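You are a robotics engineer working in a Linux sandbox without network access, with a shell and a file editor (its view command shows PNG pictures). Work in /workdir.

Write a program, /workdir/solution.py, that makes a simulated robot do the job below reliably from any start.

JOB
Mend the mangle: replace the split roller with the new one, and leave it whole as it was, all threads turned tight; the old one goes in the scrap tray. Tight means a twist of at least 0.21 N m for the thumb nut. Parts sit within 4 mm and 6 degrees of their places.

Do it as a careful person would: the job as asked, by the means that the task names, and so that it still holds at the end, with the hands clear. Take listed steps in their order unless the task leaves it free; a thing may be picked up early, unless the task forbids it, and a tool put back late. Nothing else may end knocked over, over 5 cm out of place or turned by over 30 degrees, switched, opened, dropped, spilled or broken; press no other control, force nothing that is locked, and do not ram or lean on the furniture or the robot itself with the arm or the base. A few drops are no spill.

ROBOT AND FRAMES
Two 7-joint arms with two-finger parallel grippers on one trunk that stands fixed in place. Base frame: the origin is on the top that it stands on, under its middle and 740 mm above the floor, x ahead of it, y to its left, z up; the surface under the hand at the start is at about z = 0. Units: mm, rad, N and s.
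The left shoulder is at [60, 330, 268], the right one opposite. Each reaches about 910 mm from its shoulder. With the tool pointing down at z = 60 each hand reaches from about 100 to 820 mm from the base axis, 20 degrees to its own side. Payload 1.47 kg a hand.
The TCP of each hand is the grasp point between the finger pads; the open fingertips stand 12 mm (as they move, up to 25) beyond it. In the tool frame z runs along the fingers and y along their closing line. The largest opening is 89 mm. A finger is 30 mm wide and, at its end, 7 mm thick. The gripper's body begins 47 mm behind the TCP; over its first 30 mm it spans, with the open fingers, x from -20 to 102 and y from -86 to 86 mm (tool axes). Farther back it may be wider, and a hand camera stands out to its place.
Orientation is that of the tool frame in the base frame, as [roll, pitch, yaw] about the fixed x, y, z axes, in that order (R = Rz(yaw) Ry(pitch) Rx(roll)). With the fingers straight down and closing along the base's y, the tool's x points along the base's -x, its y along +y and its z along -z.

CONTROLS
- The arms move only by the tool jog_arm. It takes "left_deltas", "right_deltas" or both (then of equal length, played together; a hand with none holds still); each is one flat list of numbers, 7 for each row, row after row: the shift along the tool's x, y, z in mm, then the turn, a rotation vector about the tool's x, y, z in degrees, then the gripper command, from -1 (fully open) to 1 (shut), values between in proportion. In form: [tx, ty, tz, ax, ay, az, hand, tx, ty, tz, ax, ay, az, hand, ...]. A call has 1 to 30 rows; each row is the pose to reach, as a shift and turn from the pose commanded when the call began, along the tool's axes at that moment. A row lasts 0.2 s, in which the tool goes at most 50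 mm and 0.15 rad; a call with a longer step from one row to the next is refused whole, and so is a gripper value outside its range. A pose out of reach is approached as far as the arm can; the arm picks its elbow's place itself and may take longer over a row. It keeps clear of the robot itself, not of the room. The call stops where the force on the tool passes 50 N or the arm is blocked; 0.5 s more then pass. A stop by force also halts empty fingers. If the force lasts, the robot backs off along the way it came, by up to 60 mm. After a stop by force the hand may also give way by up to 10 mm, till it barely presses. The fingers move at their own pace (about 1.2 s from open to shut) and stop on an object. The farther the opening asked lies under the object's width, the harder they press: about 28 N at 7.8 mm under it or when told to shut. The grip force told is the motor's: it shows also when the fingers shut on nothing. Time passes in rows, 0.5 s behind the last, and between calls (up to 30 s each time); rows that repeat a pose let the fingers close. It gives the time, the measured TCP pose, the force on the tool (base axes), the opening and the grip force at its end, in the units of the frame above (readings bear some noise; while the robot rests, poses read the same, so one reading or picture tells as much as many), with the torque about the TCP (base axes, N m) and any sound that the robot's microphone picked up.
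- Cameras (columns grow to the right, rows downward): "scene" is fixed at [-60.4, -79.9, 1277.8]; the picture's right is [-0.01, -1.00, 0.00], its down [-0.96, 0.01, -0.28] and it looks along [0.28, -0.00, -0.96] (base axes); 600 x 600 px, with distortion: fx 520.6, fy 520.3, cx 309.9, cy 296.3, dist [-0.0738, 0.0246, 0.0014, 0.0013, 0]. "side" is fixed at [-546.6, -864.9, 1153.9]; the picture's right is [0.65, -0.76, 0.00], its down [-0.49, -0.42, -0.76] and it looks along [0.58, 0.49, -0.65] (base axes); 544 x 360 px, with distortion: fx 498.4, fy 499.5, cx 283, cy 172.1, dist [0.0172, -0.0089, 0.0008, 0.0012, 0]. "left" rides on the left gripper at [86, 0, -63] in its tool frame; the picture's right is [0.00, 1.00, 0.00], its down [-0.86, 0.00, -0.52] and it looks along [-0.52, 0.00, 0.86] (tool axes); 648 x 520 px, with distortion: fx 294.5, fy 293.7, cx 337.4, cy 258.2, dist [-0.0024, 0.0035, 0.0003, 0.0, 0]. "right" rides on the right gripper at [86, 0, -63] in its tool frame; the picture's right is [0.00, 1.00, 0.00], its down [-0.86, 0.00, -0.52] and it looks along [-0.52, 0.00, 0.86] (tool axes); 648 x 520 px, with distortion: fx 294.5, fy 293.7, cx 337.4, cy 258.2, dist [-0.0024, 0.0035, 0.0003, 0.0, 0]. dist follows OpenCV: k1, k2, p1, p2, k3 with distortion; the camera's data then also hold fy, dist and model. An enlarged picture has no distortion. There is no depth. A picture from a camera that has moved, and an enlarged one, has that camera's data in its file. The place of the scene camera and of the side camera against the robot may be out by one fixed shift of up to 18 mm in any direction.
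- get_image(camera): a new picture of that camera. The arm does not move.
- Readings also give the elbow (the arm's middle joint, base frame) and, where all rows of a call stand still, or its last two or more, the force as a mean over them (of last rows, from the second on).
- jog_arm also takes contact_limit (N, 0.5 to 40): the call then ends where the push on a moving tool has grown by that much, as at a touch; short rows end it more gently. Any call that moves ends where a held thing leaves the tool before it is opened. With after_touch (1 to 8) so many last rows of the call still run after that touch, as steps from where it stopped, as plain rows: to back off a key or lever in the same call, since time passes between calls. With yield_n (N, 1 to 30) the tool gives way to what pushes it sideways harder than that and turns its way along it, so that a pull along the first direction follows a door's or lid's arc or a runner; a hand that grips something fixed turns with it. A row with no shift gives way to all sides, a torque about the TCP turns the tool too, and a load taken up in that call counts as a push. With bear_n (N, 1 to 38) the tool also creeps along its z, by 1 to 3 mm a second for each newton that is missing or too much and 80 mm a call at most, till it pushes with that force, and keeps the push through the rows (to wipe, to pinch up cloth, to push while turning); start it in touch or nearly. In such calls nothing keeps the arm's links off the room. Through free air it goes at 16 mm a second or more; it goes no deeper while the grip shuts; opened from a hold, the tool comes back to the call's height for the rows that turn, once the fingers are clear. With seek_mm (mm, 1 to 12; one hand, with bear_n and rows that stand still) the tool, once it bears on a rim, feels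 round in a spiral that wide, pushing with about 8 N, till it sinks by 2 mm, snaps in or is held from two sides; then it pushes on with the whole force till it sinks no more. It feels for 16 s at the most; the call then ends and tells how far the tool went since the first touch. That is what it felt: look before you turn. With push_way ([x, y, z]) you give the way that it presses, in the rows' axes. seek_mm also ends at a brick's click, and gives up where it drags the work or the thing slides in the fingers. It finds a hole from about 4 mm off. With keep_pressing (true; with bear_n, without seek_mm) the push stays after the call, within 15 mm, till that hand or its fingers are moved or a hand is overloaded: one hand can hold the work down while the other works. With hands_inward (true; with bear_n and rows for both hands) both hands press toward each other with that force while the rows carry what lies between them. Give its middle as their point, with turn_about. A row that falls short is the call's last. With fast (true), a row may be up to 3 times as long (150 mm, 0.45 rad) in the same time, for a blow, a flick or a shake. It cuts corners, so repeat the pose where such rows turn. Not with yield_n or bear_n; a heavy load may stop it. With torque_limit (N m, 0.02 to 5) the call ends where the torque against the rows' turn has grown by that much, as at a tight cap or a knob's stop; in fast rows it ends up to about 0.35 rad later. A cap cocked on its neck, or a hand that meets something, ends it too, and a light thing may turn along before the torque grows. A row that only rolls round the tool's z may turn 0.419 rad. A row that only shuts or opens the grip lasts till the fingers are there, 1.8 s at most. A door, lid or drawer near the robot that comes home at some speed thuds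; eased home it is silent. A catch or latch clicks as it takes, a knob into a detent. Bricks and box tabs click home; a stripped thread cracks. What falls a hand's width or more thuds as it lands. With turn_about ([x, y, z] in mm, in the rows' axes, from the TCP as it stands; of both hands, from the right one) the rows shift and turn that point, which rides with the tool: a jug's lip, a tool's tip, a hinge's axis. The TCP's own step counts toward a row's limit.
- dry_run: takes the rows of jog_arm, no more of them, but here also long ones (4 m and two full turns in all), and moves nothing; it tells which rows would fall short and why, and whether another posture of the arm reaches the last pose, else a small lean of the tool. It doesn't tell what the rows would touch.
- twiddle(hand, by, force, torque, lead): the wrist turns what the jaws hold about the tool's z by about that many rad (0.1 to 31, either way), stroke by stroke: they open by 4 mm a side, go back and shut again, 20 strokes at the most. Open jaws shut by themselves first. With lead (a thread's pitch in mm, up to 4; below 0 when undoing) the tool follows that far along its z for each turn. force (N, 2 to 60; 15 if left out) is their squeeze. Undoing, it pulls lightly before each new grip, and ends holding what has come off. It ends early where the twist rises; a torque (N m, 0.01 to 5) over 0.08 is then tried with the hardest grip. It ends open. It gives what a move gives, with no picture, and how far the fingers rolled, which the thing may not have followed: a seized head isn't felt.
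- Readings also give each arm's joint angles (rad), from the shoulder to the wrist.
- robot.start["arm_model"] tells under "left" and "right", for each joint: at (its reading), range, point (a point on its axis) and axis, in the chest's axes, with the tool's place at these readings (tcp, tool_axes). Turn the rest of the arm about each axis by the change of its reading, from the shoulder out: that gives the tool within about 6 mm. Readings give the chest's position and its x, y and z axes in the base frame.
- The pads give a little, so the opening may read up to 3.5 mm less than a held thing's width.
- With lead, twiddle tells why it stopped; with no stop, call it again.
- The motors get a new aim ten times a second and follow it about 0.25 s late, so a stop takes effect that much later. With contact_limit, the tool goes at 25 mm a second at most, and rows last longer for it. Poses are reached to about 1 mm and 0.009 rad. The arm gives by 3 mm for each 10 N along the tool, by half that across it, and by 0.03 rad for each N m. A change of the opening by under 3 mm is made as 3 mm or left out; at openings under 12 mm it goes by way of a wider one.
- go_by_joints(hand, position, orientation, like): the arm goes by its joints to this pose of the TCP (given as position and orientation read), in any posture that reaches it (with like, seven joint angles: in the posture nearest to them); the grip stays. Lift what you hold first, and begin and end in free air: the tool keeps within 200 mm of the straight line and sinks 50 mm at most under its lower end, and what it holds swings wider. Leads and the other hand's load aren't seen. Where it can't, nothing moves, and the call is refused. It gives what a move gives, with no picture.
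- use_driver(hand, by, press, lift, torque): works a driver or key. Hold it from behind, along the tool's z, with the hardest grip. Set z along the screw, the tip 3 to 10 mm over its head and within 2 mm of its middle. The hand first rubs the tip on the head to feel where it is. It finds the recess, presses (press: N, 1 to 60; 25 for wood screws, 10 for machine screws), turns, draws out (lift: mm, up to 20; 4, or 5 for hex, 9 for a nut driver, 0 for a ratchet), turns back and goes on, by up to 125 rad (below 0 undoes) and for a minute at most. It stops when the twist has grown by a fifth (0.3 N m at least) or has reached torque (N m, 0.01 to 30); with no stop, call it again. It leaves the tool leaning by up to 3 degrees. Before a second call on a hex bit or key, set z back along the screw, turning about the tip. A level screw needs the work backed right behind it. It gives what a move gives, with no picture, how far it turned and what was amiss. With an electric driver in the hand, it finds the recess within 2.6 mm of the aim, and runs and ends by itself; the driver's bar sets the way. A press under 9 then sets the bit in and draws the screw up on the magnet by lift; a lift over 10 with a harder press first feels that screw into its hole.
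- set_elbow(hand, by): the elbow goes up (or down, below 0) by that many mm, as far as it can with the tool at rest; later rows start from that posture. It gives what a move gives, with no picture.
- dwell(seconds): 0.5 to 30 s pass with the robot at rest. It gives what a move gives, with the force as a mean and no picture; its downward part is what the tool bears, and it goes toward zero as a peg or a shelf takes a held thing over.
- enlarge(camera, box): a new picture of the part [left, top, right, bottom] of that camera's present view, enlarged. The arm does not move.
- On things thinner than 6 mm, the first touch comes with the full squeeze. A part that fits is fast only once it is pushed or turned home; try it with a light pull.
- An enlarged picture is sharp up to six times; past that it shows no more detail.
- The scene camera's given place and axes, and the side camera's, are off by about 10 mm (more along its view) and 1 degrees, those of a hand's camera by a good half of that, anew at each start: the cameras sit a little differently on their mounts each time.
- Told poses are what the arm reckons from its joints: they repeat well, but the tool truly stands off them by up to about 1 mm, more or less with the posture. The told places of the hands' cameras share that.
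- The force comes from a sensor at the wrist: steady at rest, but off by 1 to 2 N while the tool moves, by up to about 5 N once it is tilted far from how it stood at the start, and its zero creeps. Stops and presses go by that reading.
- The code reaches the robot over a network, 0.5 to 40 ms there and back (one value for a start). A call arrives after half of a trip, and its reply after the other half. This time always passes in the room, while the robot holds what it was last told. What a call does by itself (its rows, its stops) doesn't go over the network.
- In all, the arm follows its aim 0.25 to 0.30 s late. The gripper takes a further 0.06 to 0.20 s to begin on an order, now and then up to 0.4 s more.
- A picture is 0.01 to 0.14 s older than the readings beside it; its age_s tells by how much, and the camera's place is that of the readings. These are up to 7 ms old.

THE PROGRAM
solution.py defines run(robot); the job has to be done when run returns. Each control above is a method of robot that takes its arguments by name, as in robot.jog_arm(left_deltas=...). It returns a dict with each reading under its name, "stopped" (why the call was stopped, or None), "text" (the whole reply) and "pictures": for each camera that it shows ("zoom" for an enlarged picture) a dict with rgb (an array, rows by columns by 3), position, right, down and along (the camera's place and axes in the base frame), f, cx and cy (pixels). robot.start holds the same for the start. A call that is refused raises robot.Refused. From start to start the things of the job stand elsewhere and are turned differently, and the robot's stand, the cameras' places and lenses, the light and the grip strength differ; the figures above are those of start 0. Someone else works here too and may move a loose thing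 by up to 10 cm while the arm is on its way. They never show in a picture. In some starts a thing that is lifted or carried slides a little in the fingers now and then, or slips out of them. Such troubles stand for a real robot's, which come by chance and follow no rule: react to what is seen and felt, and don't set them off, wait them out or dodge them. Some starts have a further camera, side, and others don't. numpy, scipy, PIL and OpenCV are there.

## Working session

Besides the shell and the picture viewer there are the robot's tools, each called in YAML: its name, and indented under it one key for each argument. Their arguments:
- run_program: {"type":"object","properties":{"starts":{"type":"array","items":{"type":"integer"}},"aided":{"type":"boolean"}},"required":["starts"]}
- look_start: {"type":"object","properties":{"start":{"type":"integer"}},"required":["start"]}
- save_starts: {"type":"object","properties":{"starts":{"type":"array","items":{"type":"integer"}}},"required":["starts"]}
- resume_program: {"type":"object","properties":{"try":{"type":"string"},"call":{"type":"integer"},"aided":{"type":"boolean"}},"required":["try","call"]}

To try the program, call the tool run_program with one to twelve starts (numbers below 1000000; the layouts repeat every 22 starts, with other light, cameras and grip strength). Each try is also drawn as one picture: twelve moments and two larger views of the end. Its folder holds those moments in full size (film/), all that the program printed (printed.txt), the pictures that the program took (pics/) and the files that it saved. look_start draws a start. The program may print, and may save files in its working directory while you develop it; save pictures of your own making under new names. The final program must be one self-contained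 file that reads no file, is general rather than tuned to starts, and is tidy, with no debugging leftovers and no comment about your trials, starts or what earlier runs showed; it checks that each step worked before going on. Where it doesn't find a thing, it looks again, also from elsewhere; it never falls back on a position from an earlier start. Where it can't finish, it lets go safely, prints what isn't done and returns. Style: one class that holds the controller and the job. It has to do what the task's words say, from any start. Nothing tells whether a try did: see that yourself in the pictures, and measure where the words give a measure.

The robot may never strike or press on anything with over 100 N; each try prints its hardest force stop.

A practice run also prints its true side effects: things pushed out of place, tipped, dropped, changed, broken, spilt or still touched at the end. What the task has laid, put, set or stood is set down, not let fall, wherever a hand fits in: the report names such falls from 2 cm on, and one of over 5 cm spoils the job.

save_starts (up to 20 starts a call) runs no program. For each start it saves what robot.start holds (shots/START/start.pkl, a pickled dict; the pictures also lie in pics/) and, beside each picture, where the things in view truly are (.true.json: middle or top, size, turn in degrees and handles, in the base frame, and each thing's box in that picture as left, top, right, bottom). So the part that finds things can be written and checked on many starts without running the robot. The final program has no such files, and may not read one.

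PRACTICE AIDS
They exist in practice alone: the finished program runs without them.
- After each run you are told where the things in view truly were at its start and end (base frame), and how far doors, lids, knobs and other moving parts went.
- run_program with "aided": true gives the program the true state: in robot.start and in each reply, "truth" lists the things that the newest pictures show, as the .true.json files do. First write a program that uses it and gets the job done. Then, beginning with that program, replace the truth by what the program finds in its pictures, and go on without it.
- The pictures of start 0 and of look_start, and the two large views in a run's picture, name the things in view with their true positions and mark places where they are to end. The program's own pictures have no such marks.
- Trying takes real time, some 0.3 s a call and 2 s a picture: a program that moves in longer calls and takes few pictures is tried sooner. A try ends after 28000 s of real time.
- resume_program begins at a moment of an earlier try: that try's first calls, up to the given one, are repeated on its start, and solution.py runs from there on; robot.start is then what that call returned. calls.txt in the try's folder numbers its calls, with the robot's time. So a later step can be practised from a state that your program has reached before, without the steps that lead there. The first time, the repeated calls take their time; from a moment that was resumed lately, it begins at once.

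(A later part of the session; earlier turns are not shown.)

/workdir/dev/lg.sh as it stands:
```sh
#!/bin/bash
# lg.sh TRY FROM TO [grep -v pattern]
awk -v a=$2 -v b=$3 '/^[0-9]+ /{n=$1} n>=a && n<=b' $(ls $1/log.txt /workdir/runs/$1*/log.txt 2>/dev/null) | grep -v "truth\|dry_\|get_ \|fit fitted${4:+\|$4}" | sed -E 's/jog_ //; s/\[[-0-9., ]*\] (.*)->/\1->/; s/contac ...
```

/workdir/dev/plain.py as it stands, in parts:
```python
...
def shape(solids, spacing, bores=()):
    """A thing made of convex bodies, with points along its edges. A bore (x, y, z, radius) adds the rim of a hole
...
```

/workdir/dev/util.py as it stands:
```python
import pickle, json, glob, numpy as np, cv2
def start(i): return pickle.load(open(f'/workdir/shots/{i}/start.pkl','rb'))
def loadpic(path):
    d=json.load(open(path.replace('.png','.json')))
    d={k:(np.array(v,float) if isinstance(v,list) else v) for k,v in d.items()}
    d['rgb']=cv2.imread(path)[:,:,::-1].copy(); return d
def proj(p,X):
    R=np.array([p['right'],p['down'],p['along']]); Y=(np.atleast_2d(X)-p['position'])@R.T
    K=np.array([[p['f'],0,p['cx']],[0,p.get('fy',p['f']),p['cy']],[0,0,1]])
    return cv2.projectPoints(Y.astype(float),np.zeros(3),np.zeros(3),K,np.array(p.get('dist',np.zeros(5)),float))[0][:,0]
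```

```bash
cd /workdir && W=170 dev/lg.sh 033_start139 345 405 "tighten 1r"; echo; W=170 dev/lg.sh 033_start138 575 632 "tighten 1r"
```

```text
346 t549 R approach>go 8r -> [333.1,-202.8,107.9] (-0.2 -55.2 -86.0) F[-0.2,-1.4,0.6] T[0.19,-0.01,0.04] w42.3 
 find second thumb nut True 150 [347] (331.3 -222.8 0.0 | 0.0 0.0 0.5) was (334.8 -231.2 14.9 | 90.0 0.0 -176.3) shares [1.0,0.42]
349 t552 R approach>go 9r -> [331.3,-222.6,107.9] (0.3 0.0 -89.5) F[0.2,-0.1,0.7] T[0.01,0.03,-0.01] w42.3 
 find second thumb nut True 150 [350] (331.3 -226.0 0.0 | 0.0 0.0 -2.9) was (331.3 -222.8 0.0 | 0.0 0.0 0.5) shares [0.94,0.93]
352 t553 R take>move 2r -> [331.4,-226.3,65.1] (0.1 -0.2 -89.4) F[-0.1,0.1,0.9] T[-0.01,-0.03,0.0] w42.3 
353 t555 R take>move 8r {'cl': 5} -> [331.9,-226.4,28.7] (0.1 -0.1 -89.4) F[0.5,0.2,0.6] T[-0.03,0.06,0.0] w42.3 
 fit has_stayed NUT [354] (331.0 -224.7 -2.9 | -0.2 0.0 -2.9) moved [-0.35 1.27 -2.93] [-0.15 0.01 0.01] share 0.96 n 84
355 t556 R take>grip 1r -> [331.8,-226.5,28.6] (0.1 -0.1 -89.4) F[0.28,0.32,0.83] T[-0.03,0.03,0.0] w30.1 
356 t558 R rise>move 3r -> [331.5,-225.3,87.8] (0.2 -0.2 -89.4) F[0.1,0.2,0.0] T[-0.04,0.01,-0.01] w30.1 
358 t561 R carry>go 8r -> [220.2,-207.8,281.7] (0.0 -0.1 -74.6) F[0.2,0.2,-0.2] T[-0.02,0.03,-0.01] w30.1 
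 fit measure_load NUT [359] (219.8 -208.4 252.6 | -0.1 -0.2 -74.6) moved [ 0.36 -0.59 -1.07] [-0.11 -0.06 0. ] share 0.50 n 62
 fit measure_load NUT [359] (219.3 -204.5 248.8 | 0.0 1.0 -74.6) moved [-3.51 0.03 -4.89] [ 0.01 1.15 -0. ] share 0.95 n 62
 fit measure_load NUT [359] (219.3 -204.5 248.8 | 0.0 1.0 -74.6) moved [-3.52 0.02 -4.91] [ 0.01 1.14 -0. ] share 0.97 n 62
 fit measure_mangle FRAME [359] (169.0 -97.7 -0.3 | 0.0 0.0 105.6) moved [ 0.81 -0.12 -0.27] [ 0.01 -0.03 -0. ] share 0.83 n 409
 mangle (169.1 -98.4 -0.0 | 0.0 0.0 105.6) seen True mount [-0.54 4.26 -7.62] [-0.15 -0.06 0.03]
360 t562 R feel_in>move 1r -> [221.3,-210.5,287.2] (0.0 -1.2 -74.1) F[-0.2,0.0,-0.4] T[-0.01,-0.03,0.0] w30.1 
361 t563 R feel_in>move 2r -> [221.4,-211.3,270.4] (-0.0 -1.2 -74.2) F[0.0,-0.2,-0.3] T[0.03,0.0,0.0] w30.1 
362 t566 R feel_in>lower 10r {'cl': 4} -> [221.5,-210.6,253.5] (-0.0 -1.2 -74.6) F[0.1,-0.1,-0.3] T[0.03,-0.03,0.0] w30.1 
363 t567 R rise>move 4r {'cl': 8.6} -> [221.5,-210.8,271.7] (-0.0 -1.2 -74.6) F[-0.4,0.1,-0.3] T[-0.02,-0.07,0.01] w30.1 
364 t568 R rise>move 1r -> [221.0,-211.0,287.5] (-0.0 -1.2 -74.6) F[0.0,-0.2,0.3] T[0.03,0.01,-0.01] w30.1 
366 t569 R carry>go 3r -> [221.2,-211.0,287.4] (-0.0 -1.2 -74.6) F[-0.1,-0.2,-0.1] T[0.03,0.0,-0.01] w30.1 
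 fit measure_load NUT [367] (220.5 -208.3 254.4 | -0.0 -0.1 -74.6) moved [ 0. -0. -0.03] [ 0.01 -0. -0. ] share 0.97 n 62
 fit measure_load NUT [367] (220.5 -208.3 254.4 | -0.0 -0.1 -74.6) moved [ 0.01 -0. -0.03] [ 0.01 -0.04 -0. ] share 0.97 n 62
 fit measure_load NUT [367] (220.5 -208.3 254.4 | -0.0 -0.1 -74.6) moved [ 0.01 -0. -0.03] [ 0.01 -0.04 -0. ] share 0.97 n 62
 fit measure_mangle FRAME [367] (168.7 -97.9 -0.4 | 0.1 0.0 105.7) moved [ 0.66 0.17 -0.41] [ 0.03 -0.02 0.03] share 0.83 n 407
 mangle (169.0 -98.4 -0.0 | 0.0 0.0 105.6) seen True mount [-0.54 4.25 -7.62] [-0.15 -0.06 0.03]
368 t570 R feel_in>move 1r -> [222.1,-211.1,287.1] (-0.0 -1.2 -74.1) F[-0.2,0.2,0.1] T[-0.03,-0.02,0.0] w30.1 
369 t571 R feel_in>move 2r -> [222.0,-211.2,269.5] (-0.0 -1.2 -74.1) F[-0.5,0.1,-0.4] T[-0.01,-0.08,-0.01] w30.1 
370 t574 R feel_in>lower 10r {'cl': 4} -> [221.8,-210.9,253.6] (-0.0 -1.2 -74.6) F[-0.1,0.3,0.1] T[-0.05,-0.01,0.0] w30.1 
371 t575 R rise>move 4r {'cl': 8.6} -> [221.7,-211.0,272.2] (-0.0 -1.2 -74.5) F[-0.1,0.0,-0.7] T[-0.01,-0.01,0.0] w30.1 
372 t576 R rise>move 1r -> [221.6,-210.8,287.2] (-0.0 -1.2 -74.6) F[0.2,0.4,0.1] T[-0.06,0.01,-0.02] w30.1 
 fit measure_load NUT [373] (220.8 -208.1 254.2 | -0.0 -0.1 -74.6) moved [-0.02 -0. -0.04] [ 0. -0. -0.] share 0.95 n 62
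 fit measure_load NUT [373] (220.8 -208.0 254.2 | -0.0 -0.0 -74.6) moved [-0.06 -0. -0.08] [ 0. 0.02 -0. ] share 0.95 n 62
 fit measure_load NUT [373] (220.8 -208.0 254.2 | -0.0 -0.0 -74.6) moved [-0.06 -0. -0.08] [ 0. 0.02 -0. ] share 0.95 n 62
374 t577 R feel_in>move 1r -> [221.6,-212.0,286.8] (-0.0 -1.2 -74.6) F[-0.1,0.1,-0.2] T[-0.01,-0.01,0.0] w30.1 
375 t578 R feel_in>move 2r -> [221.6,-211.9,270.2] (0.0 -1.2 -74.3) F[0.0,-0.3,-0.3] T[0.04,-0.02,0.0] w30.1 
376 t580 R feel_in>lower 10r {'cl': 4} -> [222.0,-211.2,256.5] (0.0 -1.2 -74.1) F[0.3,0.6,-0.8] T[0.04,-0.06,-0.01] w30.1 STOP 10
379 t582 R screw_on>stroke 3r {'tl': 0.1} -> [220.4,-210.6,256.5] (0.5 -1.1 -120.1) F[-4.7,2.8,0.6] T[0.11,0.16,0.02] w30.1 
380 t591 R screw_on>stroke 30r {'tl': 0.1} -> [220.9,-209.1,255.9] (0.5 -0.2 -119.4) F[-2.2,9.8,0.6] T[0.24,0.01,0.02] w15.7 
381 t600 R screw_on>stroke 30r {'tl': 0.1} -> [220.9,-209.7,255.5] (0.4 -0.7 -119.5) F[-2.9,6.9,1.0] T[0.27,0.11,0.01] w15.7 
382 t610 R screw_on>stroke 30r {'tl': 0.1} -> [220.7,-209.7,255.3] (0.4 -0.7 -119.9) F[-3.2,6.2,3.5] T[0.14,0.17,0.04] w15.7 
383 t620 R screw_on>stroke 30r {'tl': 0.1} -> [221.1,-208.6,255.0] (0.5 -0.4 -119.8) F[-2.8,8.8,4.2] T[0.3,0.09,0.03] w15.7 
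384 t629 R screw_on>stroke 30r {'tl': 0.1} -> [220.6,-209.6,252.2] (0.4 -0.7 -119.8) F[-0.9,7.0,0.5] T[0.19,0.0,0.0] w28.7 
385 t638 R screw_on>stroke 30r {'tl': 0.1} -> [220.8,-209.9,251.6] (0.7 -0.7 -119.7) F[-3.7,3.1,2.8] T[0.11,0.09,0.03] w28.7 
386 t643 R screw_on>stroke 10r {'tl': 0.1} -> [220.3,-210.8,251.2] (0.5 -1.2 -120.2) F[-5.1,0.9,4.0] T[0.03,0.14,0.05] w30.1 
387 t650 R screw_on>stroke 25r {'tl': 0.1} -> [220.7,-210.0,251.6] (0.1 -1.0 -119.5) F[-3.6,4.9,2.0] T[0.18,0.17,0.02] w28.7 
388 t658 R screw_on>stroke 25r {'tl': 0.1} -> [220.5,-209.7,251.5] (0.5 -0.8 -119.6) F[-3.5,3.9,2.7] T[0.1,0.1,0.03] w30.1 
389 t665 R screw_on>stroke 25r {'tl': 0.1} -> [220.3,-210.3,250.4] (0.6 -0.9 -119.6) F[-3.2,4.6,0.7] T[0.17,0.08,0.02] w29.0 
390 t672 R screw_on>stroke 25r {'tl': 0.1} -> [220.5,-210.1,250.6] (0.5 -0.6 -119.9) F[-2.8,4.9,1.0] T[0.12,0.09,0.02] w30.1 
391 t679 R screw_on>stroke 25r {'tl': 0.1} -> [220.4,-210.2,250.7] (0.6 -0.6 -119.8) F[-2.7,4.9,0.8] T[0.12,0.08,0.01] w29.0 
392 t687 R screw_on>stroke 25r {'tl': 0.1} -> [220.7,-209.8,250.8] (0.4 -0.7 -120.0) F[-2.2,5.8,0.7] T[0.14,0.1,-0.01] w30.1 
393 t694 R screw_on>stroke 25r {'tl': 0.1} -> [220.4,-210.2,251.5] (0.5 -0.9 -119.3) F[-3.3,4.6,2.7] T[0.13,0.13,0.02] w29.0 
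394 t701 R screw_on>stroke 25r {'tl': 0.1} -> [220.8,-209.7,251.2] (0.4 -0.7 -119.9) F[-1.4,4.0,2.0] T[0.19,0.05,0.0] w29.7 
395 t709 R screw_on>stroke 25r {'tl': 0.1} -> [220.4,-210.3,251.5] (0.5 -0.8 -120.0) F[-3.1,3.9,3.3] T[0.14,0.1,0.03] w29.0 
396 t716 R screw_on>stroke 25r {'tl': 0.1} -> [220.5,-209.7,251.1] (0.6 -0.6 -119.9) F[-2.6,3.7,0.9] T[0.15,0.02,0.0] w29.7 
397 t724 R screw_on>stroke 25r {'tl': 0.1} -> [220.5,-210.3,251.0] (0.4 -0.8 -119.5) F[-4.9,4.0,1.5] T[0.23,0.12,0.02] w29.7 
398 t731 R screw_on>stroke 25r {'tl': 0.1} -> [220.7,-210.1,251.1] (0.4 -0.6 -119.7) F[-2.3,4.4,1.1] T[0.15,0.05,0.01] w29.0 
399 t739 R screw_on>stroke 25r {'tl': 0.1} -> [220.9,-209.7,251.3] (0.3 -0.7 -119.9) F[-5.6,4.9,3.6] T[0.17,0.02,0.02] w30.1 
400 t746 R screw_on>stroke 25r {'tl': 0.1} -> [220.5,-210.1,251.1] (0.5 -0.6 -119.6) F[-2.8,4.5,1.1] T[0.2,0.02,0.02] w28.7 
401 t753 R screw_on>stroke 25r {'tl': 0.1} -> [220.8,-209.7,251.0] (0.4 -0.7 -119.8) F[-2.0,9.4,0.9] T[0.17,-0.01,0.02] w30.1 
##### Trying again: the second thumb nut turns without coming tight.
402 t754 R let_go>grip 1r -> [220.6,-209.7,250.7] (0.4 -0.7 -119.8) F[-0.51,0.45,0.86] T[-0.04,-0.04,0.0] w42.0 
403 t756 R let_go>move 3r -> [220.4,-210.9,330.7] (0.9 -0.9 -120.3) F[-0.1,0.2,1.0] T[0.0,-0.02,0.01] w42.0 
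405 t757 R approach>go 4r -> [221.6,-208.6,330.7] (0.3 -0.3 -104.2) F[-0.7,-0.1,0.8] T[0.02,-0.11,-0.01] w42.0 

575 t870 R let_go>move 3r -> [426.9,-65.7,309.1] (-0.1 -0.1 19.8) F[0.1,-0.8,0.1] T[0.1,0.01,0.01] w48.5 
 fit measure_mangle FRAME [576] (397.2 -75.8 0.1 | -0.1 -0.2 19.9) moved [ 1.29 -0.34 0. ] [-0.14 -0.13 0.19] share 0.87 n 601
 mangle (396.0 -75.8 0.1 | -0.0 -0.0 19.8) seen True mount [-0.73 1.32 -0.95] [-0.01 0.37 -0.43]
 fit sits BAR [576] (396.5 -75.5 202.0 | -0.0 -0.1 19.9) moved [ 0.68 0.09 -0.07] [ 0. -0.08 0.16] share 0.89 n 262
 fit sits BAR [576] (396.5 -75.5 202.0 | -0.0 -0.2 19.9) moved [ 0.68 0.09 -0.05] [ 0.01 -0.11 0.16] share 0.89 n 262
##### Done: put back the top bar.
578 t873 R approach>go 9r -> [422.9,-275.3,108.2] (0.1 0.3 20.3) F[0.4,-0.6,0.5] T[0.07,0.07,0.01] w42.3 
 find second thumb nut True 150 [579] (423.7 -275.3 0.0 | 0.0 0.0 110.7) was (424.6 -275.3 0.0 | 0.0 0.0 110.6) shares [0.89]
581 t874 R take>move 2r -> [423.2,-275.2,65.8] (0.1 0.4 20.4) F[0.3,-0.6,0.4] T[0.07,0.04,-0.01] w42.3 
582 t877 R take>move 8r {'cl': 5} -> [423.6,-275.3,27.7] (0.1 0.3 20.3) F[0.1,-0.8,0.0] T[0.1,0.01,0.01] w42.3 
 fit has_stayed NUT [583] (424.0 -275.2 0.5 | -0.1 0.0 110.7) moved [ 0.03 -0.33 0.49] [-0.1 0. 0. ] share 0.98 n 84
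584 t878 R take>grip 1r -> [423.5,-275.3,27.6] (0.1 0.3 20.3) F[0.05,-0.79,-0.01] T[0.1,-0.03,0.01] w28.7 
585 t879 R rise>move 3r -> [423.1,-275.6,87.8] (0.1 0.2 20.4) F[0.7,-0.8,-0.5] T[0.12,0.08,-0.01] w28.7 
587 t882 R carry>go 9r -> [289.5,-135.3,281.6] (0.1 0.0 19.8) F[0.6,-0.7,-0.6] T[0.08,0.08,0.0] w28.7 
 fit measure_load NUT [588] (289.3 -135.4 253.8 | 0.1 0.0 19.8) moved [-0.25 -0.07 0.17] [0.01 0. 0. ] share 0.98 n 54
 fit measure_load NUT [588] (289.4 -135.4 253.9 | 0.1 -0.1 19.8) moved [-0.13 -0.07 0.27] [ 0.02 -0.08 0. ] share 0.98 n 54
 fit measure_load NUT [588] (289.4 -135.4 253.9 | 0.1 -0.1 19.8) moved [-0.13 -0.07 0.26] [ 0.02 -0.08 0. ] share 0.98 n 54
 fit measure_mangle FRAME [588] (396.0 -75.7 0.1 | -0.0 0.0 20.0) moved [-0.04 0.13 0.09] [-0.02 0.09 0.18] share 0.94 n 264
 mangle (396.1 -75.8 0.1 | -0.0 -0.0 19.8) seen True mount [-0.72 1.32 -0.95] [-0.01 0.37 -0.43]
589 t883 R feel_in>move 1r -> [289.9,-135.2,282.0] (0.1 0.0 19.8) F[0.4,-0.5,-0.4] T[0.06,0.05,0.01] w28.7 
590 t884 R feel_in>move 2r -> [290.2,-135.1,265.2] (0.1 0.0 19.8) F[0.2,-0.5,-0.6] T[0.06,0.02,0.0] w28.7 
591 t885 R feel_in>lower 10r {'cl': 4} -> [290.0,-135.5,261.6] (0.0 0.1 19.8) F[-0.3,-1.6,-0.1] T[0.03,0.08,0.01] w28.7 STOP 5 
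592 t888 R refit>feel_in 1r {'bear_n': 6,'seek_mm': 3} -> [289.5,-136.3,251.9] (0.0 0.0 19.8) F[-0.71,-1.86,3.11] T[0.03,0.02,0.0] w28.7 STOP 1 (right hand): it sank and 
595 t891 R screw_on>stroke 8r {'tl': 0.1} -> [290.2,-135.9,251.5] (0.2 0.2 -140.9) F[3.3,1.6,-1.3] T[0.13,-0.05,0.01] w28.7 
596 t900 R screw_on>stroke 30r {'tl': 0.1} -> [289.3,-136.5,250.5] (0.1 0.2 -140.6) F[0.6,-1.7,0.9] T[0.12,0.13,0.04] w29.2 
597 t908 R screw_on>stroke 30r {'tl': 0.1} -> [289.3,-136.5,249.5] (0.2 0.2 -140.9) F[0.5,-0.9,0.4] T[0.05,0.04,0.0] w29.2 
598 t916 R screw_on>stroke 30r {'tl': 0.1} -> [289.6,-136.3,249.2] (0.1 0.2 -140.7) F[0.5,-0.3,0.2] T[0.04,0.05,0.02] w29.2 
599 t924 R screw_on>stroke 30r {'tl': 0.1} -> [289.2,-136.6,247.8] (0.1 0.1 -140.8) F[-0.5,-1.1,1.4] T[-0.08,-0.21,-0.02] w29.2 
600 t932 R screw_on>stroke 30r {'tl': 0.1} -> [289.2,-136.5,246.9] (0.1 0.1 -140.6) F[0.2,-1.9,0.8] T[0.02,-0.11,-0.03] w29.2 
601 t940 R screw_on>stroke 28r {'tl': 0.1} -> [289.7,-136.1,246.1] (-0.1 0.1 -140.7) F[0.5,-0.6,0.1] T[0.05,0.07,-0.03] w29.6 
602 t947 R screw_on>stroke 25r {'tl': 0.1} -> [289.8,-136.0,246.1] (0.0 0.2 -100.9) F[0.0,0.2,0.4] T[0.02,-0.08,-0.07] w29.2 STOP 19 (right hand): the torque grew by the 
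603 t948 R screw_on>tighten 4r -> [290.1,-136.0,246.3] (0.0 0.1 -77.2) F[0.3,-0.4,0.2] T[0.05,0.04,0.0] w39.6 
604 t950 R tighten>grip 1r -> [289.8,-136.1,246.3] (0.0 0.1 -77.2) F[0.04,-0.54,0.25] T[0.07,0.04,0.01] w29.2 
615 t959 R let_go>grip 1r -> [289.8,-136.0,245.9] (0.0 0.2 -106.0) F[0.39,-0.29,0.08] T[0.01,0.02,0.0] w41.7 
616 t960 R let_go>move 3r -> [289.9,-136.9,325.9] (0.1 0.2 -106.1) F[0.3,-0.2,0.2] T[0.01,0.04,-0.01] w41.7 
 fit measure_mangle FRAME [617] (396.8 -76.2 0.2 | -0.2 -0.0 19.7) moved [ 0.59 -0.64 0.2 ] [-0.17 0. -0.07] share 0.90 n 620
 mangle (396.2 -75.8 0.1 | -0.0 -0.0 19.8) seen True mount [-0.73 1.25 -0.96] [-0.02 0.38 -0.42]
 fit sits NUT [617] (290.2 -136.3 218.5 | 0.0 0.1 -160.2) moved [0.02 1.2 0.54] [-0.03 0.02 0. ] share 0.94 n 84
 fit sits NUT [617] (290.1 -136.9 219.8 | -0.4 0.7 -160.3) moved [0.29 1.7 1.82] [-0.41 0.68 -0.04] share 0.94 n 84
##### Done: put back the second thumb nut.
620 t961 R go>change_posture 2r -> [290.1,-136.5,370.0] (0.1 0.2 -106.1) F[0.4,-0.4,0.3] T[0.04,0.04,-0.01] w41.7 
621 t964 R go_b go>change_posture -> [359.8,65.2,369.8] (-0.3 0.0 -90.1) F[0.3,-0.6,-0.1] T[0.07,0.04,0.0] w41.7 
623 t966 R approach>go 8r -> [360.4,64.7,108.5] (0.4 0.0 -90.0) F[0.2,-0.4,0.2] T[0.03,0.02,0.0] w41.7 
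 find first thumb nut True 150 [624] (356.2 64.1 0.0 | 0.0 0.0 -0.0) was (359.2 65.1 0.0 | 0.0 0.0 -0.2) shares [0.87]
626 t968 R take>move 2r -> [356.8,64.3,64.8] (0.4 0.0 -90.0) F[0.1,-0.4,0.3] T[0.04,0.01,0.0] w41.7 
627 t970 R take>move 8r {'cl': 5} -> [357.1,64.5,28.1] (0.3 0.0 -90.4) F[0.4,-0.4,0.1] T[0.04,0.04,-0.01] w41.7 
 fit has_stayed NUT [628] (359.0 64.3 0.2 | -0.0 0.1 0.0) moved [2.77 0.18 0.2 ] [-0.05 0.09 0.01] share 0.21 n 84
 find first thumb nut False 150 [628] was (356.2 64.1 0.0 | 0.0 0.0 -0.0) shares [0.57,0.33,0.28]
##### Trying again: the first thumb nut isn't between the fingers.
629 t971 cpu0.6 R back_off>grip 1r -> [357.0,64.5,28.3] (0.3 0.0 -90.4) F[0.44,-0.33,0.08] T[0.04,0.06,0.0] w41.7 
631 t972 R bring>back_off 3r -> [356.3,63.0,102.8] (0.4 0.0 -90.4) F[0.6,-0.3,-0.1] T[0.03,0.08,0.01] w41.7 
```

```bash
cd /workdir && cat dev/crop.py dev/t19.py dev/t5.py; cat src/30_vision.py src/35_search.py
```

```text
"""crop.py RUN X,Y,Z RADIUS_MM call... : crops round a world point, with the best fit of that call drawn"""
import sys; sys.path.insert(0,'/workdir/dev')
from rec import *
r=load(sys.argv[1]); p=np.array(eval(sys.argv[2]),float); R=float(sys.argv[3]); ims=[]; S=220
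for c in map(int,sys.argv[4:]):
    (cc,h),=[k for k in r.files if k[0]==c]; v=view_of(loadpic(r.files[cc,h]))
    fs=[(f,w) for f in r.fits for w in f['views'] if w[0]==c]
    v.pose=fs[0][1][2] if fs else camera_of(loadpic(r.files[cc,h])); q,d=project(v,p); k=S/2/(R*v.lens[0,0]/d)
    M=np.array([[k,0,S/2-k*q[0]],[0,k,S/2-k*q[1]]]); im=cv2.warpAffine(v.rgb,M,(S,S),flags=cv2.INTER_CUBIC)
    near=[(f,w) for f,w in fs if f['n']==c and np.linalg.norm(f['pose'][:3,3]-p)<R and f['name'] not in('FRAME','TRAY')]
    if near:
        f,w=max(near,key=lambda x:x[0]['share'])
        for x in w[3][w[4]]: cv2.circle(im,tuple(int(t) for t in np.rint((M@(*x,1))*16)),10,(255,0,0),-1,cv2.LINE_AA,4)
        cv2.putText(im,'%.2f'%f['share'],(60,14),0,0.5,(0,0,255),1)
    cv2.putText(im,str(c),(3,14),0,0.5,(0,0,255),1); ims.append(im)
sheet(ims,4)
import sys,warnings,glob,time; warnings.simplefilter('ignore'); sys.path.insert(0,'/workdir/dev')
from t5 import *
def case(run,c0,name,most=4,v=False,show=None):
    r=load(run); keys=[k[0] for k in sorted(r.files) if k[0]>c0][:most]; m=mender_at(r,keys[0]-1); part=next(t for t in m.things if t.name.startswith(name)); views=[]
    for c in keys:
        views.append(view_at(r,m,c)); t=time.time(); ok=m.find(part,views,260 if len(views)<4 else None)
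        if ok or c==keys[-1]:
            tr=[(x.get('centre'),x.get('yaw')) for cc in keys for x in r.replies[cc-r.first].get('truth',[]) if x['name']==part.name.replace('first ','').replace('second ','')]
            mid=moved(part.pose,part.kind.middle); tr=min(tr,key=lambda x:np.linalg.norm(x[0]-mid)) if tr else None
            print(run[-3:],c0,name,len(views),'views',ok,brief(part.pose),'mid',mid.round(),'rest',is_at_rest(part.kind,part.pose),'vague',bool(part.glimpses),'truth',tr,'%.1fs'%(time.time()-t)); break
    return m,part,views
CASES=[('022_start124',161,'split'),('022_start125',164,'second bear'),('022_start127',135,'first bear'),('022_start128',140,'first bear'),('022_start129',310,'top bar'),
       ('022_start130',50,'first thumb'),('022_start133',120,'leaf spring'),('022_start135',163,'split'),('022_start126',117,'leaf spring'),('022_start126',51,'first thumb'),('022_start127',51,'first thumb'),
       ('020_start123',50,'first thumb'),('020_start121',169,'second bear'),('020_start121',200,'second bear'),('020_start121',274,'second bear'),('020_start116',307,'top bar'),('020_start113',108,'leaf spring'),('030_start130',50,'first thumb'),('029_start127',135,'first bear'),('024_start128',140,'first bear')]
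if __name__=='__main__':
    for c in CASES: case(*c,most=10)
import sys,time; sys.path.insert(0,'/workdir/dev')
import rec, pickle, plain as P
from rec import *
def mender_at(r,n):
    st={**r.replies[0],'pictures':{h:dict(position=[0,0,0],right=[1,0,0],down=[0,1,0],along=[0,0,1]) for h in HANDS}}
    m=P.Mender(Record(start=st)); d=pickle.loads(r.states[n])
    m.bare=np.unpackbits(d.pop('bare'))[:m.bare.size].reshape(m.bare.shape)>0
    for t,s in zip(m.things,d.pop('things')): t.__dict__.update(s)
    m.__dict__.update(d); m.reply=reading(r,n); return m
def view_at(r,m,c):
    h=r.replies[c-r.first]['kw']['camera']; m.reply=reading(r,c); return m.view(h,{'pictures':{h:loadpic(r.files[c,h])}})
def brief(pose): return "(%.1f %.1f %.1f | %.1f %.1f %.1f)"%(*pose[:3,3],*Rotation.from_matrix(pose[:3,:3]).as_euler("xyz",degrees=True))
def verbose():
    f=P.fit_pose
    def g(*a,**k):
        fit=f(*a,**k); print('     fit',brief(fit.pose),'%.2f'%fit.share,fit.count); return fit
    P.fit_pose=g
if __name__=='__main__':
    import warnings; warnings.simplefilter('ignore')
    r=load('014'); verbose()
    for c in (169,177,179,181,184):
        m=mender_at(r,176); v=view_at(r,m,c); t=time.time(); b=m.things[9]
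        print(c,m.find(b,[v],150),brief(b.pose),'%.1f s'%(time.time()-t))
# --------------------------------------------------------------------------------------------- vision

def camera_of(picture):
    """The told pose of a picture's camera."""
    pose = shift(*picture["position"])
    pose[:3, :3] = Rotation.from_matrix(np.array([picture[axis] for axis in ("right", "down", "along")]).T).as_matrix()
    return pose


def view_of(picture):
    """A picture without distortion."""
    rgb = np.ascontiguousarray(picture["rgb"][:, :, :3], np.uint8)
    lens = np.array([[picture["f"], 0, picture["cx"]], [0, picture.get("fy", picture["f"]), picture["cy"]], [0, 0, 1.0]])
    if np.any(picture.get("dist", 0)):
        maps = cv2.initUndistortRectifyMap(lens, np.array(picture["dist"], float), None, lens, rgb.shape[1::-1], cv2.CV_32F)
        rgb = cv2.remap(rgb, *maps, cv2.INTER_CUBIC, borderMode=cv2.BORDER_REPLICATE)
    tone = np.sqrt(cv2.GaussianBlur(rgb.astype(np.float32), (0, 0), 0.7) + 12) * 22
    return Record(rgb=rgb, tone=tone, lens=lens, size=np.array(rgb.shape[1::-1]))


def project(view, points):
    """Pixels and depths of points."""
    local = moved(inverse(view.pose), points)
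    depth = local[..., 2]
    return local[..., :2] / np.maximum(depth, 1)[..., None] * view.lens[[0, 1], [0, 1]] + view.lens[:2, 2], depth


def in_picture(view, points, border=2):
    pixels, depth = project(view, points)
    return (depth > 20) & (pixels >= border).all(-1) & (pixels <= view.size - 1 - border).all(-1)


def hidden(eye, points, things):
    """Which points are hidden from the eye by things, given as (shape, pose)."""
    covered = np.zeros(len(points), bool)
    for form, pose in things:
        back = inverse(pose)
        start, rays = moved(back, eye), (points - eye) @ back[:3, :3].T
        lengths = np.linalg.norm(rays, axis=1)
        for body in form.solids:
            offset = body.middle - start
            near = np.flatnonzero(~covered & (offset @ offset - (rays @ offset / lengths) ** 2 < body.radius ** 2))
            if len(near):
                speed = rays[near] @ body.planes[:, :3].T
                speed[np.abs(speed) < 1e-9] = 1e-9
                cross = -(body.planes[:, :3] @ start + body.planes[:, 3]) / speed
                enter = np.where(speed < 0, cross, 0).max(1)
                leave = np.minimum(np.where(speed > 0, cross, 1).min(1), 1)
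                covered[near[(leave - enter) * lengths[near] > 0.6]] = True
    return covered


def behind_robot(view, points):
    rays, centres = points - view.pose[:3, 3], view.balls.centres - view.pose[:3, 3]
    lengths = np.linalg.norm(rays, axis=1, keepdims=True)
    along = np.clip(rays @ centres.T / lengths, 0, lengths)
    return ((centres ** 2).sum(1) - 2 * along * (rays @ centres.T) / lengths + along ** 2 < view.balls.radii ** 2).any(1)


def visible_edges(view, form, pose, others=()):
    """The edge points of a shape that a view shows, and the direction across the edge in the picture."""
    eye = moved(inverse(pose), view.pose[:3, 3])
    sight = eye - form.points
    facing = np.einsum("nij,nj->ni", form.normals, sight / np.linalg.norm(sight, axis=1)[:, None])
    outline = (facing[:, 0] > 0) != (facing[:, 1] > 0)
    index = np.flatnonzero(outline | form.sharp & (facing.min(1) > 0.1))
    points = moved(pose, form.points[index])
    keep = in_picture(view, points, 4)
    index, points = index[keep], points[keep]
    keep = ~hidden(view.pose[:3, 3], points, [(form, pose), *others, *view.covers]) & ~behind_robot(view, points)
    index, points = index[keep], points[keep]
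    pixels = project(view, points)[0]
    along = project(view, points + 0.1 * form.tangents[index] @ pose[:3, :3].T)[0] - pixels
    along /= np.linalg.norm(along, axis=1)[:, None] + 1e-12
    return Record(index=index, points=points, pixels=pixels, along=along, across=along[:, ::-1] * [1, -1],
                  outline=outline[index])


def edge_profiles(view, edges, reach):
    """Strength of the change of colour across each edge point, at offsets from -reach to reach pixels."""
    steps = np.arange(-reach - 1, reach + 2)
    line = edges.pixels[:, None] + edges.across[:, None] * steps[None, :, None]
    colours = sum(cv2.remap(view.tone, (line + edges.along[:, None] * side).astype(np.float32), None, cv2.INTER_LINEAR,
                            borderMode=cv2.BORDER_REPLICATE) for side in (-2, -1, 0, 1, 2)) / 5
    return np.linalg.norm(colours[:, 2:] - colours[:, :-2], axis=2) / 2


def edge_peaks(profiles):
    """Offsets and strengths of the three strongest edges in each profile."""
    left, middle, right = profiles[:, :-2], profiles[:, 1:-1], profiles[:, 2:]
    peaks = np.where((middle > left) & (middle >= right), middle, 0)
    offsets = np.arange(peaks.shape[1]) - peaks.shape[1] // 2 + 0.5 * (left - right) / np.minimum(left + right - 2 * middle, -1e-6)
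    best = np.argsort(-peaks, axis=1)[:, :3]
    return np.take_along_axis(offsets, best, 1), np.take_along_axis(peaks, best, 1)


def edge_slopes(view, edges, pivot):
    """How many pixels each edge point moves across its edge for a small shift and turn in the pivot's axes."""
    local = moved(inverse(view.pose), edges.points)
    focal = view.lens[[0, 1], [0, 1]] * edges.across / local[:, 2:]
    slope = np.c_[focal, -(focal * local[:, :2]).sum(1) / local[:, 2]] @ view.pose[:3, :3].T @ pivot[:3, :3]
    return np.c_[slope, np.cross(moved(inverse(pivot), edges.points), slope)]


def sweep_edges(views, form, pose, pivot, spread, others):
    """The shift and turn within about the spread that lays most edge points on edges of the pictures."""
    tables = []
    for view in views:
        edges = visible_edges(view, form, pose, others)
        if len(edges.index) >= 8:
            slopes = edge_slopes(view, edges, pivot) * spread
            reach = int(np.clip(2 * np.median(np.linalg.norm(slopes, axis=1)) + 3, 4, 70))
            strength = edge_profiles(view, edges, reach)
            strength = strength / (strength + 0.5 * strength.max(1, keepdims=True) + 6) * (0.5 + edges.outline[:, None])
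            every = 1 + len(slopes) // 300
            tables.append((slopes[::every], strength[::every].astype(np.float32), reach))
    random = np.random.default_rng(0)
    best = np.zeros((1, 6))
    for scale, count in ((0.8, 3000), (0.35, 1500), (0.15, 1000), (0.06, 600)) if tables else ():
        tries = np.r_[best, best[random.integers(len(best), size=count)] + random.normal(size=(count, 6)) * scale]
        score = -0.004 * (tries ** 2).sum(1)
        for slopes, strength, reach in tables:
            soft = cv2.GaussianBlur(strength, (0, 1), max(0.5, 0.16 * scale * reach))
            soft -= soft.mean(1, keepdims=True)
            soft[:, [0, -1]] = 0
            columns = np.clip(np.rint(tries @ slopes.T).astype(int) + reach, 0, 2 * reach)
            score += soft[np.arange(len(slopes)), columns].mean(1) / len(tables)
        best = tries[np.argsort(-score)[:max(1, count // 100)]]
    return best[0] * spread


def fit_pose(views, form, pose, spread, pivot=None, others=(), sweep=True):
    """Lay a shape on the edges in the views. The spread tells how far the pose may be off, as a shift along and a
    turn about the axes of the pivot. Gives the pose, the share of the outline that lies on edges, how many points
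    of the outline are in sight, and the information matrix of the fit."""
    pivot = shift(*pose[:3, 3]) if pivot is None else pivot
    spread = np.asarray(spread, float) + 1e-6
    inner = inverse(pivot) @ pose
    six = sweep_edges(views, form, pose, pivot, spread, others) if sweep else np.zeros(6)
    fit = Record(pose=pose, share=0.0, count=0, information=np.eye(6) * 1e-9, places=np.zeros((0, 3)), hits=np.zeros(0))
    for width in (3.0, 2.0, 1.2, 0.8, 0.8):
        pose = pivot @ pose_of(six) @ inner
        rows = []
        for number, view in enumerate(views):
            edges = visible_edges(view, form, pose, others)
            if len(edges.index):
                rows.append((edge_slopes(view, edges, pivot @ shift(*six[:3])), edges.outline,
                             np.c_[edges.pixels, np.full(len(edges.index), 100 * number)],
                             *edge_peaks(edge_profiles(view, edges, int(2.5 * width) + 2))))
        if not rows:
            return fit
        slopes, outline, places, offsets, strengths = (np.concatenate(column) for column in zip(*rows))
        trust = np.clip((strengths - 2) / 8, 0, 1) * np.sqrt(strengths / (strengths.max(1, keepdims=True) + 1e-6))
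        step = np.zeros(6)
        for _ in range(4):
            weights = trust * np.exp(-0.5 * ((offsets - (slopes @ step)[:, None]) / width) ** 2)
            pick = weights.argmax(1)[:, None]
            miss = np.take_along_axis(offsets, pick, 1)[:, 0]
            weight = np.take_along_axis(weights, pick, 1)[:, 0] * np.where(outline, 1.0, 0.4)
            information = slopes.T @ (slopes * weight[:, None]) * 0.5
            step = np.linalg.solve(information + np.diag(spread ** -2.0), slopes.T @ (weight * miss) * 0.5 - six / spread ** 2)
        six = six_of(shift(*(six + step)[:3]) @ turn(*step[3:]) @ turn(*six[3:]))
        hits = ((np.abs(offsets - (slopes @ step)[:, None]) < 1.0) & (strengths > 4)).any(1)
        fit = Record(pose=pivot @ pose_of(six) @ inner, share=hits[outline].sum() / max(1, outline.sum()),
                     count=int(outline.sum()), information=information, places=places, hits=hits)
    return fit


def outdoes(fit, rival):
    """Whether a fit is better than a rival, judged only by the edge points in which the two differ."""
    apart = np.linalg.norm(fit.places[:, None] - rival.places, axis=2) > 2.5
    own, other = fit.hits[apart.all(1)], rival.hits[apart.all(0)]
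    return own.sum() / (len(own) + 4) > other.sum() / (len(other) + 4) + 0.05


# --------------------------------------------------------------------------------------------- search

def colour_masks(view):
    """Sort the pixels by their colour against the table's, which is the greenest large area."""
    logs = np.log(cv2.GaussianBlur(view.rgb.astype(np.float32), (0, 0), 1.0) + 6)
    tints = logs @ np.array([[1, 0, 0], [-1, -1, 1], [0, 1, 0]], np.float32)
    some = tints[::4, ::4].reshape(-1, 3)
    some = some[some[:, 2] >= np.percentile(some[:, 2], 20)]
    green = -some[:, 0] - 0.45 * some[:, 1]
    table = np.median(some[green >= np.percentile(green, 85)], axis=0)
    for _ in range(3):
        apart = np.abs(some - table)[:, :2].max(1)
        table = np.median(some[apart <= apart.min() + 0.05], axis=0)
    red, blue, light = np.moveaxis(tints - table, 2, 0)
    bare = (np.hypot(red, blue) < 0.08) & (light > -0.7)
    masks = {"table": bare, "any": ~bare, "blue": (blue - 1.5 * red > 0.2) & (light < -0.2), "wood": (red > 0.1) & (blue < 0.06),
             "pale": (red > 0.04) & (red < 0.22) & (blue > 0.07) & (blue < 0.3) & (light > -0.6),
             "brass": (red > 0.08) & (blue < -0.1 - 0.8 * red) & (light > -1.5)}
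    masks["gleam"] = masks["brass"] | (red > 0.08) & (red < 0.22) & (blue < 0.15) & (light > 0.05)
    return {colour: mask.astype(np.uint8) for colour, mask in masks.items()}


def unhidden(view, things):
    """Mask of the pixels that show neither the robot nor the things, given as (shape, pose)."""
    mask = np.ones(view.rgb.shape[:2], np.uint8)
    for pixel, depth, radius in zip(*project(view, view.balls.centres), view.balls.radii):
        if depth > radius + 30:
            cv2.circle(mask, tuple(pixel.astype(int).tolist()), int(1.25 * radius * view.lens[0, 0] / depth), 0, -1)
    for form, pose in (*things, *view.covers):
        for body in form.solids:
            pixels, depth = project(view, moved(pose, body.corners))
            if (depth > 5).sum() > 2:
                cv2.fillConvexPoly(mask, cv2.convexHull(pixels[depth > 5].astype(np.int32)), 0)
    return cv2.erode(mask, np.ones((5, 5), np.uint8))


def share_beside_table(views, form, pose, others):
    """The share of a shape's outline that has the bare table beside it in the views."""
    flags = [False]
    for view in views:
        edges = visible_edges(view, form, pose, others)
        pixels = edges.pixels + np.multiply.outer((-3, 3), edges.across)
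        columns, rows = np.rint(pixels[:, edges.outline]).astype(int).T
        flags += list(view.colours["table"][rows, columns].any(1))
    return np.mean(flags)


def grid_of(xs, ys):
    return np.dstack([*np.meshgrid(xs, ys), np.zeros((len(ys), len(xs)))])


def colour_counts(views, masks, colour, points):
    """How many views show each point of a grid, and how many of them show it in the colour."""
    seen, hits = np.zeros((2, *points.shape[:2]), np.float32)
    for view, mask in zip(views, masks):
        pixels, depth = project(view, points)
        states = cv2.remap(mask * (1 + view.colours[colour]), pixels.astype(np.float32), None, cv2.INTER_NEAREST) * (depth > 20)
        seen += states > 0
        hits += states > 1
    return seen, hits


def likely_poses(views, masks, kind, form, lying, grid, allowed):
    """Where on the grid a shape that lies this way matches the colours in the views best: (score, pose), best first."""
    cell = grid[0, 1, 0] - grid[0, 0, 0]
    corners = moved(lying, form.corners)
    steps = np.arange(-1, 1.001, 1 / (np.abs(corners[:, :2]).max() * 1.15 // cell + 6))
    steps *= cell / (steps[1] - steps[0])
    patch, layers = grid_of(steps, steps), []
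    for z in moved(lying, [(0, 0, level) for level in kind.levels])[:, 2]:
        local = moved(inverse(lying), patch.reshape(-1, 3) + z * UP)
        for colour in {body.colour for body in form.solids} - {None}:
            inside = np.any([depth_in(body, local) > -cell / 3 for body in form.solids if body.colour == colour], axis=0)
            if inside.any():
                inside = inside.reshape(patch.shape[:2]).astype(np.float32)
                ring = cv2.dilate(inside, np.ones((9, 9))) - cv2.dilate(inside, np.ones((3, 3)))
                seen, hits = colour_counts(views, masks, colour, grid + z * UP)
                layers.append(((hits - seen / 2) / (seen + 0.2), inside / inside.sum() - ring / ring.sum()))
    best, yaws = np.full(grid.shape[:2], -1.0), np.zeros(grid.shape[:2])
    for yaw in np.arange(0, (2 * math.pi if tilt(lying) > 0.5 else kind.repeat) + 1e-3, 6 * DEG):
        spin = cv2.getRotationMatrix2D((len(steps) // 2,) * 2, -yaw / DEG, 1)
        score = sum(cv2.filter2D(evidence, -1, cv2.warpAffine(kernel, spin, kernel.shape), borderType=cv2.BORDER_CONSTANT)
                    for evidence, kernel in layers) / len(layers)
        yaws[score > best] = yaw
        best = np.maximum(best, score)
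    best[~allowed] = -1
    found = []
    most, least, share = (6, 0.1, 0.4) if kind is LEAFLET else (3, 0.15, 0.6)
    while len(found) < most and best.max() > max([least] + [share * score for score, _ in found]):
        peak = np.unravel_index(best.argmax(), best.shape)
        found.append((best[peak], upright(*grid[peak], yaws[peak]) @ lying))
        local = moved(inverse(upright(*grid[peak], yaws[peak])), grid)
        best[np.hypot(local[..., 0] / max(10 * cell, 0.7 * corners[:, 0].max()), local[..., 1] / (10 * cell)) < 1] = -1
    return found


def brass_share(views, masks, points, others):
    """For each view, the share of brass or its glare among the points that it shows; nan where it shows few."""
    shares = []
    for view, mask in zip(views, masks):
        seen, hits = colour_counts([view], [mask], "gleam", points[None])
        seen = (seen[0] > 0) & ~hidden(view.pose[:3, 3], points, others)
        shares.append(hits[0, seen].mean() if seen.mean() > 0.4 else np.nan)
    return np.array(shares)


def brass_spots(views, masks, others):
    """Points at any height at which several views show brass, best first."""
    points = [np.zeros((1, 3))]
    for view, mask in zip(views, masks):
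        _, _, stats, centres = cv2.connectedComponentsWithStats(mask * view.colours["brass"])
        for centre in centres[1:][stats[1:, cv2.CC_STAT_AREA] > 30]:
            eye, ray = view.pose[:3, 3], view.pose[:3, :3] @ np.linalg.solve(view.lens, (*centre, 1))
            if ray[2] < -0.2:
                points.append(eye + np.outer((np.arange(8, 260, 3) - eye[2]) / ray[2], ray))
    points = np.concatenate(points)
    clouds = points[:, None] + 7 * np.r_[np.eye(3), -np.eye(3), np.zeros((1, 3))]
    score, found = np.zeros(len(points)), []
    for view, mask in zip(views, masks):
        seen, hits = colour_counts([view], [mask], "brass", clouds)
        score += hits.mean(1) - 0.5 * (seen - hits).mean(1) * ~hidden(view.pose[:3, 3], points, others)
    while len(found) < 2 and score.max() > 1.3:
        found.append(points[score.argmax()])
        score[np.linalg.norm(points - found[-1], axis=1) < 40] = 0
    return found


def brass_poses(views, masks, kind, spot):
    """Poses near a spot in which a small part, turned any way, lies best within the brass of the views."""
    random, points = np.random.default_rng(0), 0.9 * (kind.outposts - kind.middle)
    places, turns = np.tile(spot, (12, 1)), Rotation.random(12, random)
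    for width, angle in ((3, 2.0), (3, 2.0), (2.5, 0.3), (1.5, 0.15), (0.8, 0.08)):
        tried_places = places.repeat(400, axis=0) + width * random.normal(size=(4800, 3))
        tried_turns = Rotation.from_rotvec(angle * random.normal(size=(4800, 3))) * turns[np.arange(12).repeat(400)]
        clouds = tried_places[:, None] + points @ np.swapaxes(tried_turns.as_matrix(), 1, 2)
        score = colour_counts(views, masks, "brass", clouds)[1].mean(1) - 0.1 * np.maximum(-clouds[..., 2].min(1), 0)
        best = score.reshape(12, 400).argmax(1) + 400 * np.arange(12)
        places, turns = tried_places[best], tried_turns[best]
    return [pose_of(np.r_[places[index], turns[index].as_rotvec()]) @ shift(*-kind.middle) for index in np.argsort(-score[best])]


def dropped(kind, pose, things):
    """A pose lowered from high over the table till a part meets one of the things or the table."""
    pose = raised(resting(kind.form, pose), 240)
    for _ in range(60):
        if intrusion(moved(pose, kind.form.points), things) > 1:
            break
        pose = raised(pose, -4)
    return pose


def levelled(kind, pose):
    """A part's pose turned about its middle till it lies as in the nearest of its rests."""
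    up = max((rest[2, :3] for rest in kind.rests), key=lambda up: up @ pose[2, :3])
    angle = math.acos(min(1.0, up @ pose[2, :3]))
    return pose @ shift(*kind.middle) @ turn(*np.cross(up, pose[2, :3]) / np.sinc(angle / math.pi)) @ shift(*-kind.middle)


def is_level(kind, pose):
    return gap(pose, levelled(kind, pose))[1] < 0.1


def settled(kind, pose):
    """A measured pose made plausible: a part that all but touches the table lies on it."""
    if kind is ROLLER:
        pose = pose @ turn(x=-math.atan2(pose[2, 1], pose[2, 2]))
    if moved(pose, kind.form.corners)[:, 2].min() > 2:
        return pose
    return resting(kind.form, levelled(kind, pose) if kind.brass and is_level(kind, pose) else pose)


def is_at_rest(kind, pose):
    return any(np.allclose(pose[2], rest[2], atol=0.01) for rest in kind.rests)


def spreads_of(kind, guess):
    """How far a guessed pose may be off in a rough fit, or None if it needs none, and in the fine one."""
    if kind is FRAME:
        return None, [15, 15, 6, 0.012, 0.012, 0.08]
    if kind is ROLLER:
        return None, [8, 6, 6, 0.001, 0.05, 0.06]
    if kind is TRAY or kind is REST or kind is LEAFLET:
        return [20, 20, 1.5, 0.003, 0.003, 0.08], [8, 8, 2, 0.005, 0.005, 0.04]
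    if is_at_rest(kind, guess):
        return None, [8, 8, 0, 0, 0, 0.06] if is_long(kind) else [3, 3, 0, 0, 0, 0.25]
    if is_long(kind):
        return [10, 10, 8, 0.25, 0.06, 0.06], [4, 3, 3, 0.1, 0.02, 0.02]
    return None, [2.5, 2.5, 2.5, 0.15, 0.15, 0.15]
```

```bash
cd /workdir && cat dev/rec.py | head -60; python3 dev/crop.py 033_start147 267,39,9 28 416 420 && cp pics/m.png pics/a.png && python3 dev/crop.py 033_start139 331,-226,9 28 347 350 354 && cp pics/m.png pics/b.png && python3 dev/crop.py 033_start138 358,64,9 28 624 628 && cp pics/m.png pics/c.png && python3 dev/crop.py 033_start138 424,-275,9 28 579 583 && python3 -c "
import cv2,numpy as np
ims=[cv2.imread('pics/%s.png'%n) for n in 'abcm']; w=max(i.shape[1] for i in ims)
cv2.imwrite('pics/m.png',np.vstack([np.pad(i,((0,0),(0,w-i.shape[1]),(0,0))) for i in ims]))"
```

```text
import sys,pickle,glob,json,numpy as np,cv2
sys.path.insert(0,'/workdir/dev')
from plain import *
from util import loadpic
np.set_printoptions(precision=2,suppress=True,linewidth=200)
def load(name):
    d=glob.glob(f'/workdir/runs/{name}*')[0]; r=Record(**pickle.load(open(d+'/record.pkl','rb'))); r.dir=d
    first=r.replies[0].get('first',0)
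    files=sorted((f for f in glob.glob(d+'/pics/*.png') if not f.split('/')[-1].startswith('000')),key=lambda f:int(f.split('/')[-1].split('_')[0]))
    calls=[i+first for i,x in enumerate(r.replies) if x.get('name') in('get_image','enlarge')]
    files=files[len(files)-len(calls):]
    r.files={(c,r.replies[c-first]['kw']['camera']):f for c,f in zip(calls,files)}
    for h in HANDS: r.files[0,h]=f'{d}/pics/000_{h}.png'
    r.first=first
    return r
def tool_of(x,h):
    p=shift(*x[h+'_position']); p[:3,:3]=Rotation.from_euler('xyz',x[h+'_orientation']).as_matrix(); return p
def reading(r,c):
    c-=r.first
    while 'left_position' not in r.replies[c]: c-=1
    return r.replies[c]
def overlay(r,f,scale=1.5,crop=False,k=0):
    c,h,pose,px,out=f['views'][k]; v=view_of(loadpic(r.files[c,h]))
    im=cv2.resize(v.rgb,None,fx=scale,fy=scale,interpolation=cv2.INTER_CUBIC)
    for q,o in zip(px,out): cv2.circle(im,tuple(int(v) for v in np.rint(((q+0.5)*scale-0.5)*16)),12,(255,0,0) if o else (255,0,255),-1,cv2.LINE_AA,4)
    if crop and len(px):
        a=np.maximum((px.min(0)-25)*scale,0).astype(int); b=((px.max(0)+25)*scale).astype(int); im=im[a[1]:b[1],a[0]:b[0]].copy()
    cv2.putText(im,'%d %s %s %.2f n%d'%(c,f['name'],f['who'][-8:],f['share'],f['count']),(3,14),0,0.5,(255,255,0),1)
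    return im
def sheet(ims,cols,path='/workdir/pics/m.png'):
    h=max(i.shape[0] for i in ims); w=max(i.shape[1] for i in ims); ims=[np.pad(i,((0,h-i.shape[0]),(0,w-i.shape[1]),(0,0))) for i in ims]
    while len(ims)%cols: ims.append(ims[0]*0)
    cv2.imwrite(path,np.vstack([np.hstack(ims[i:i+cols]) for i in range(0,len(ims),cols)])[:,:,::-1])
if __name__=='__main__':
    r=load(sys.argv[1]); scale=float(sys.argv[2]); cols=int(sys.argv[3]); ims=[]
    for a in sys.argv[4:]:
        c,_,name=a.partition(':'); crop=name.endswith('+'); name=name.rstrip('+')
        fs=[f for f in r.fits if f['n']==int(c) and f['name'].startswith(name)]
        if fs:
            f=max(fs,key=lambda f:f['share']); ims+=[overlay(r,f,scale,crop,k) for k in range(len(f['views']))]
        else: ims.append(cv2.resize(loadpic([v for k,v in r.files.items() if k[0]==int(c)][0])['rgb'],None,fx=scale,fy=scale))
    sheet(ims,cols)
```

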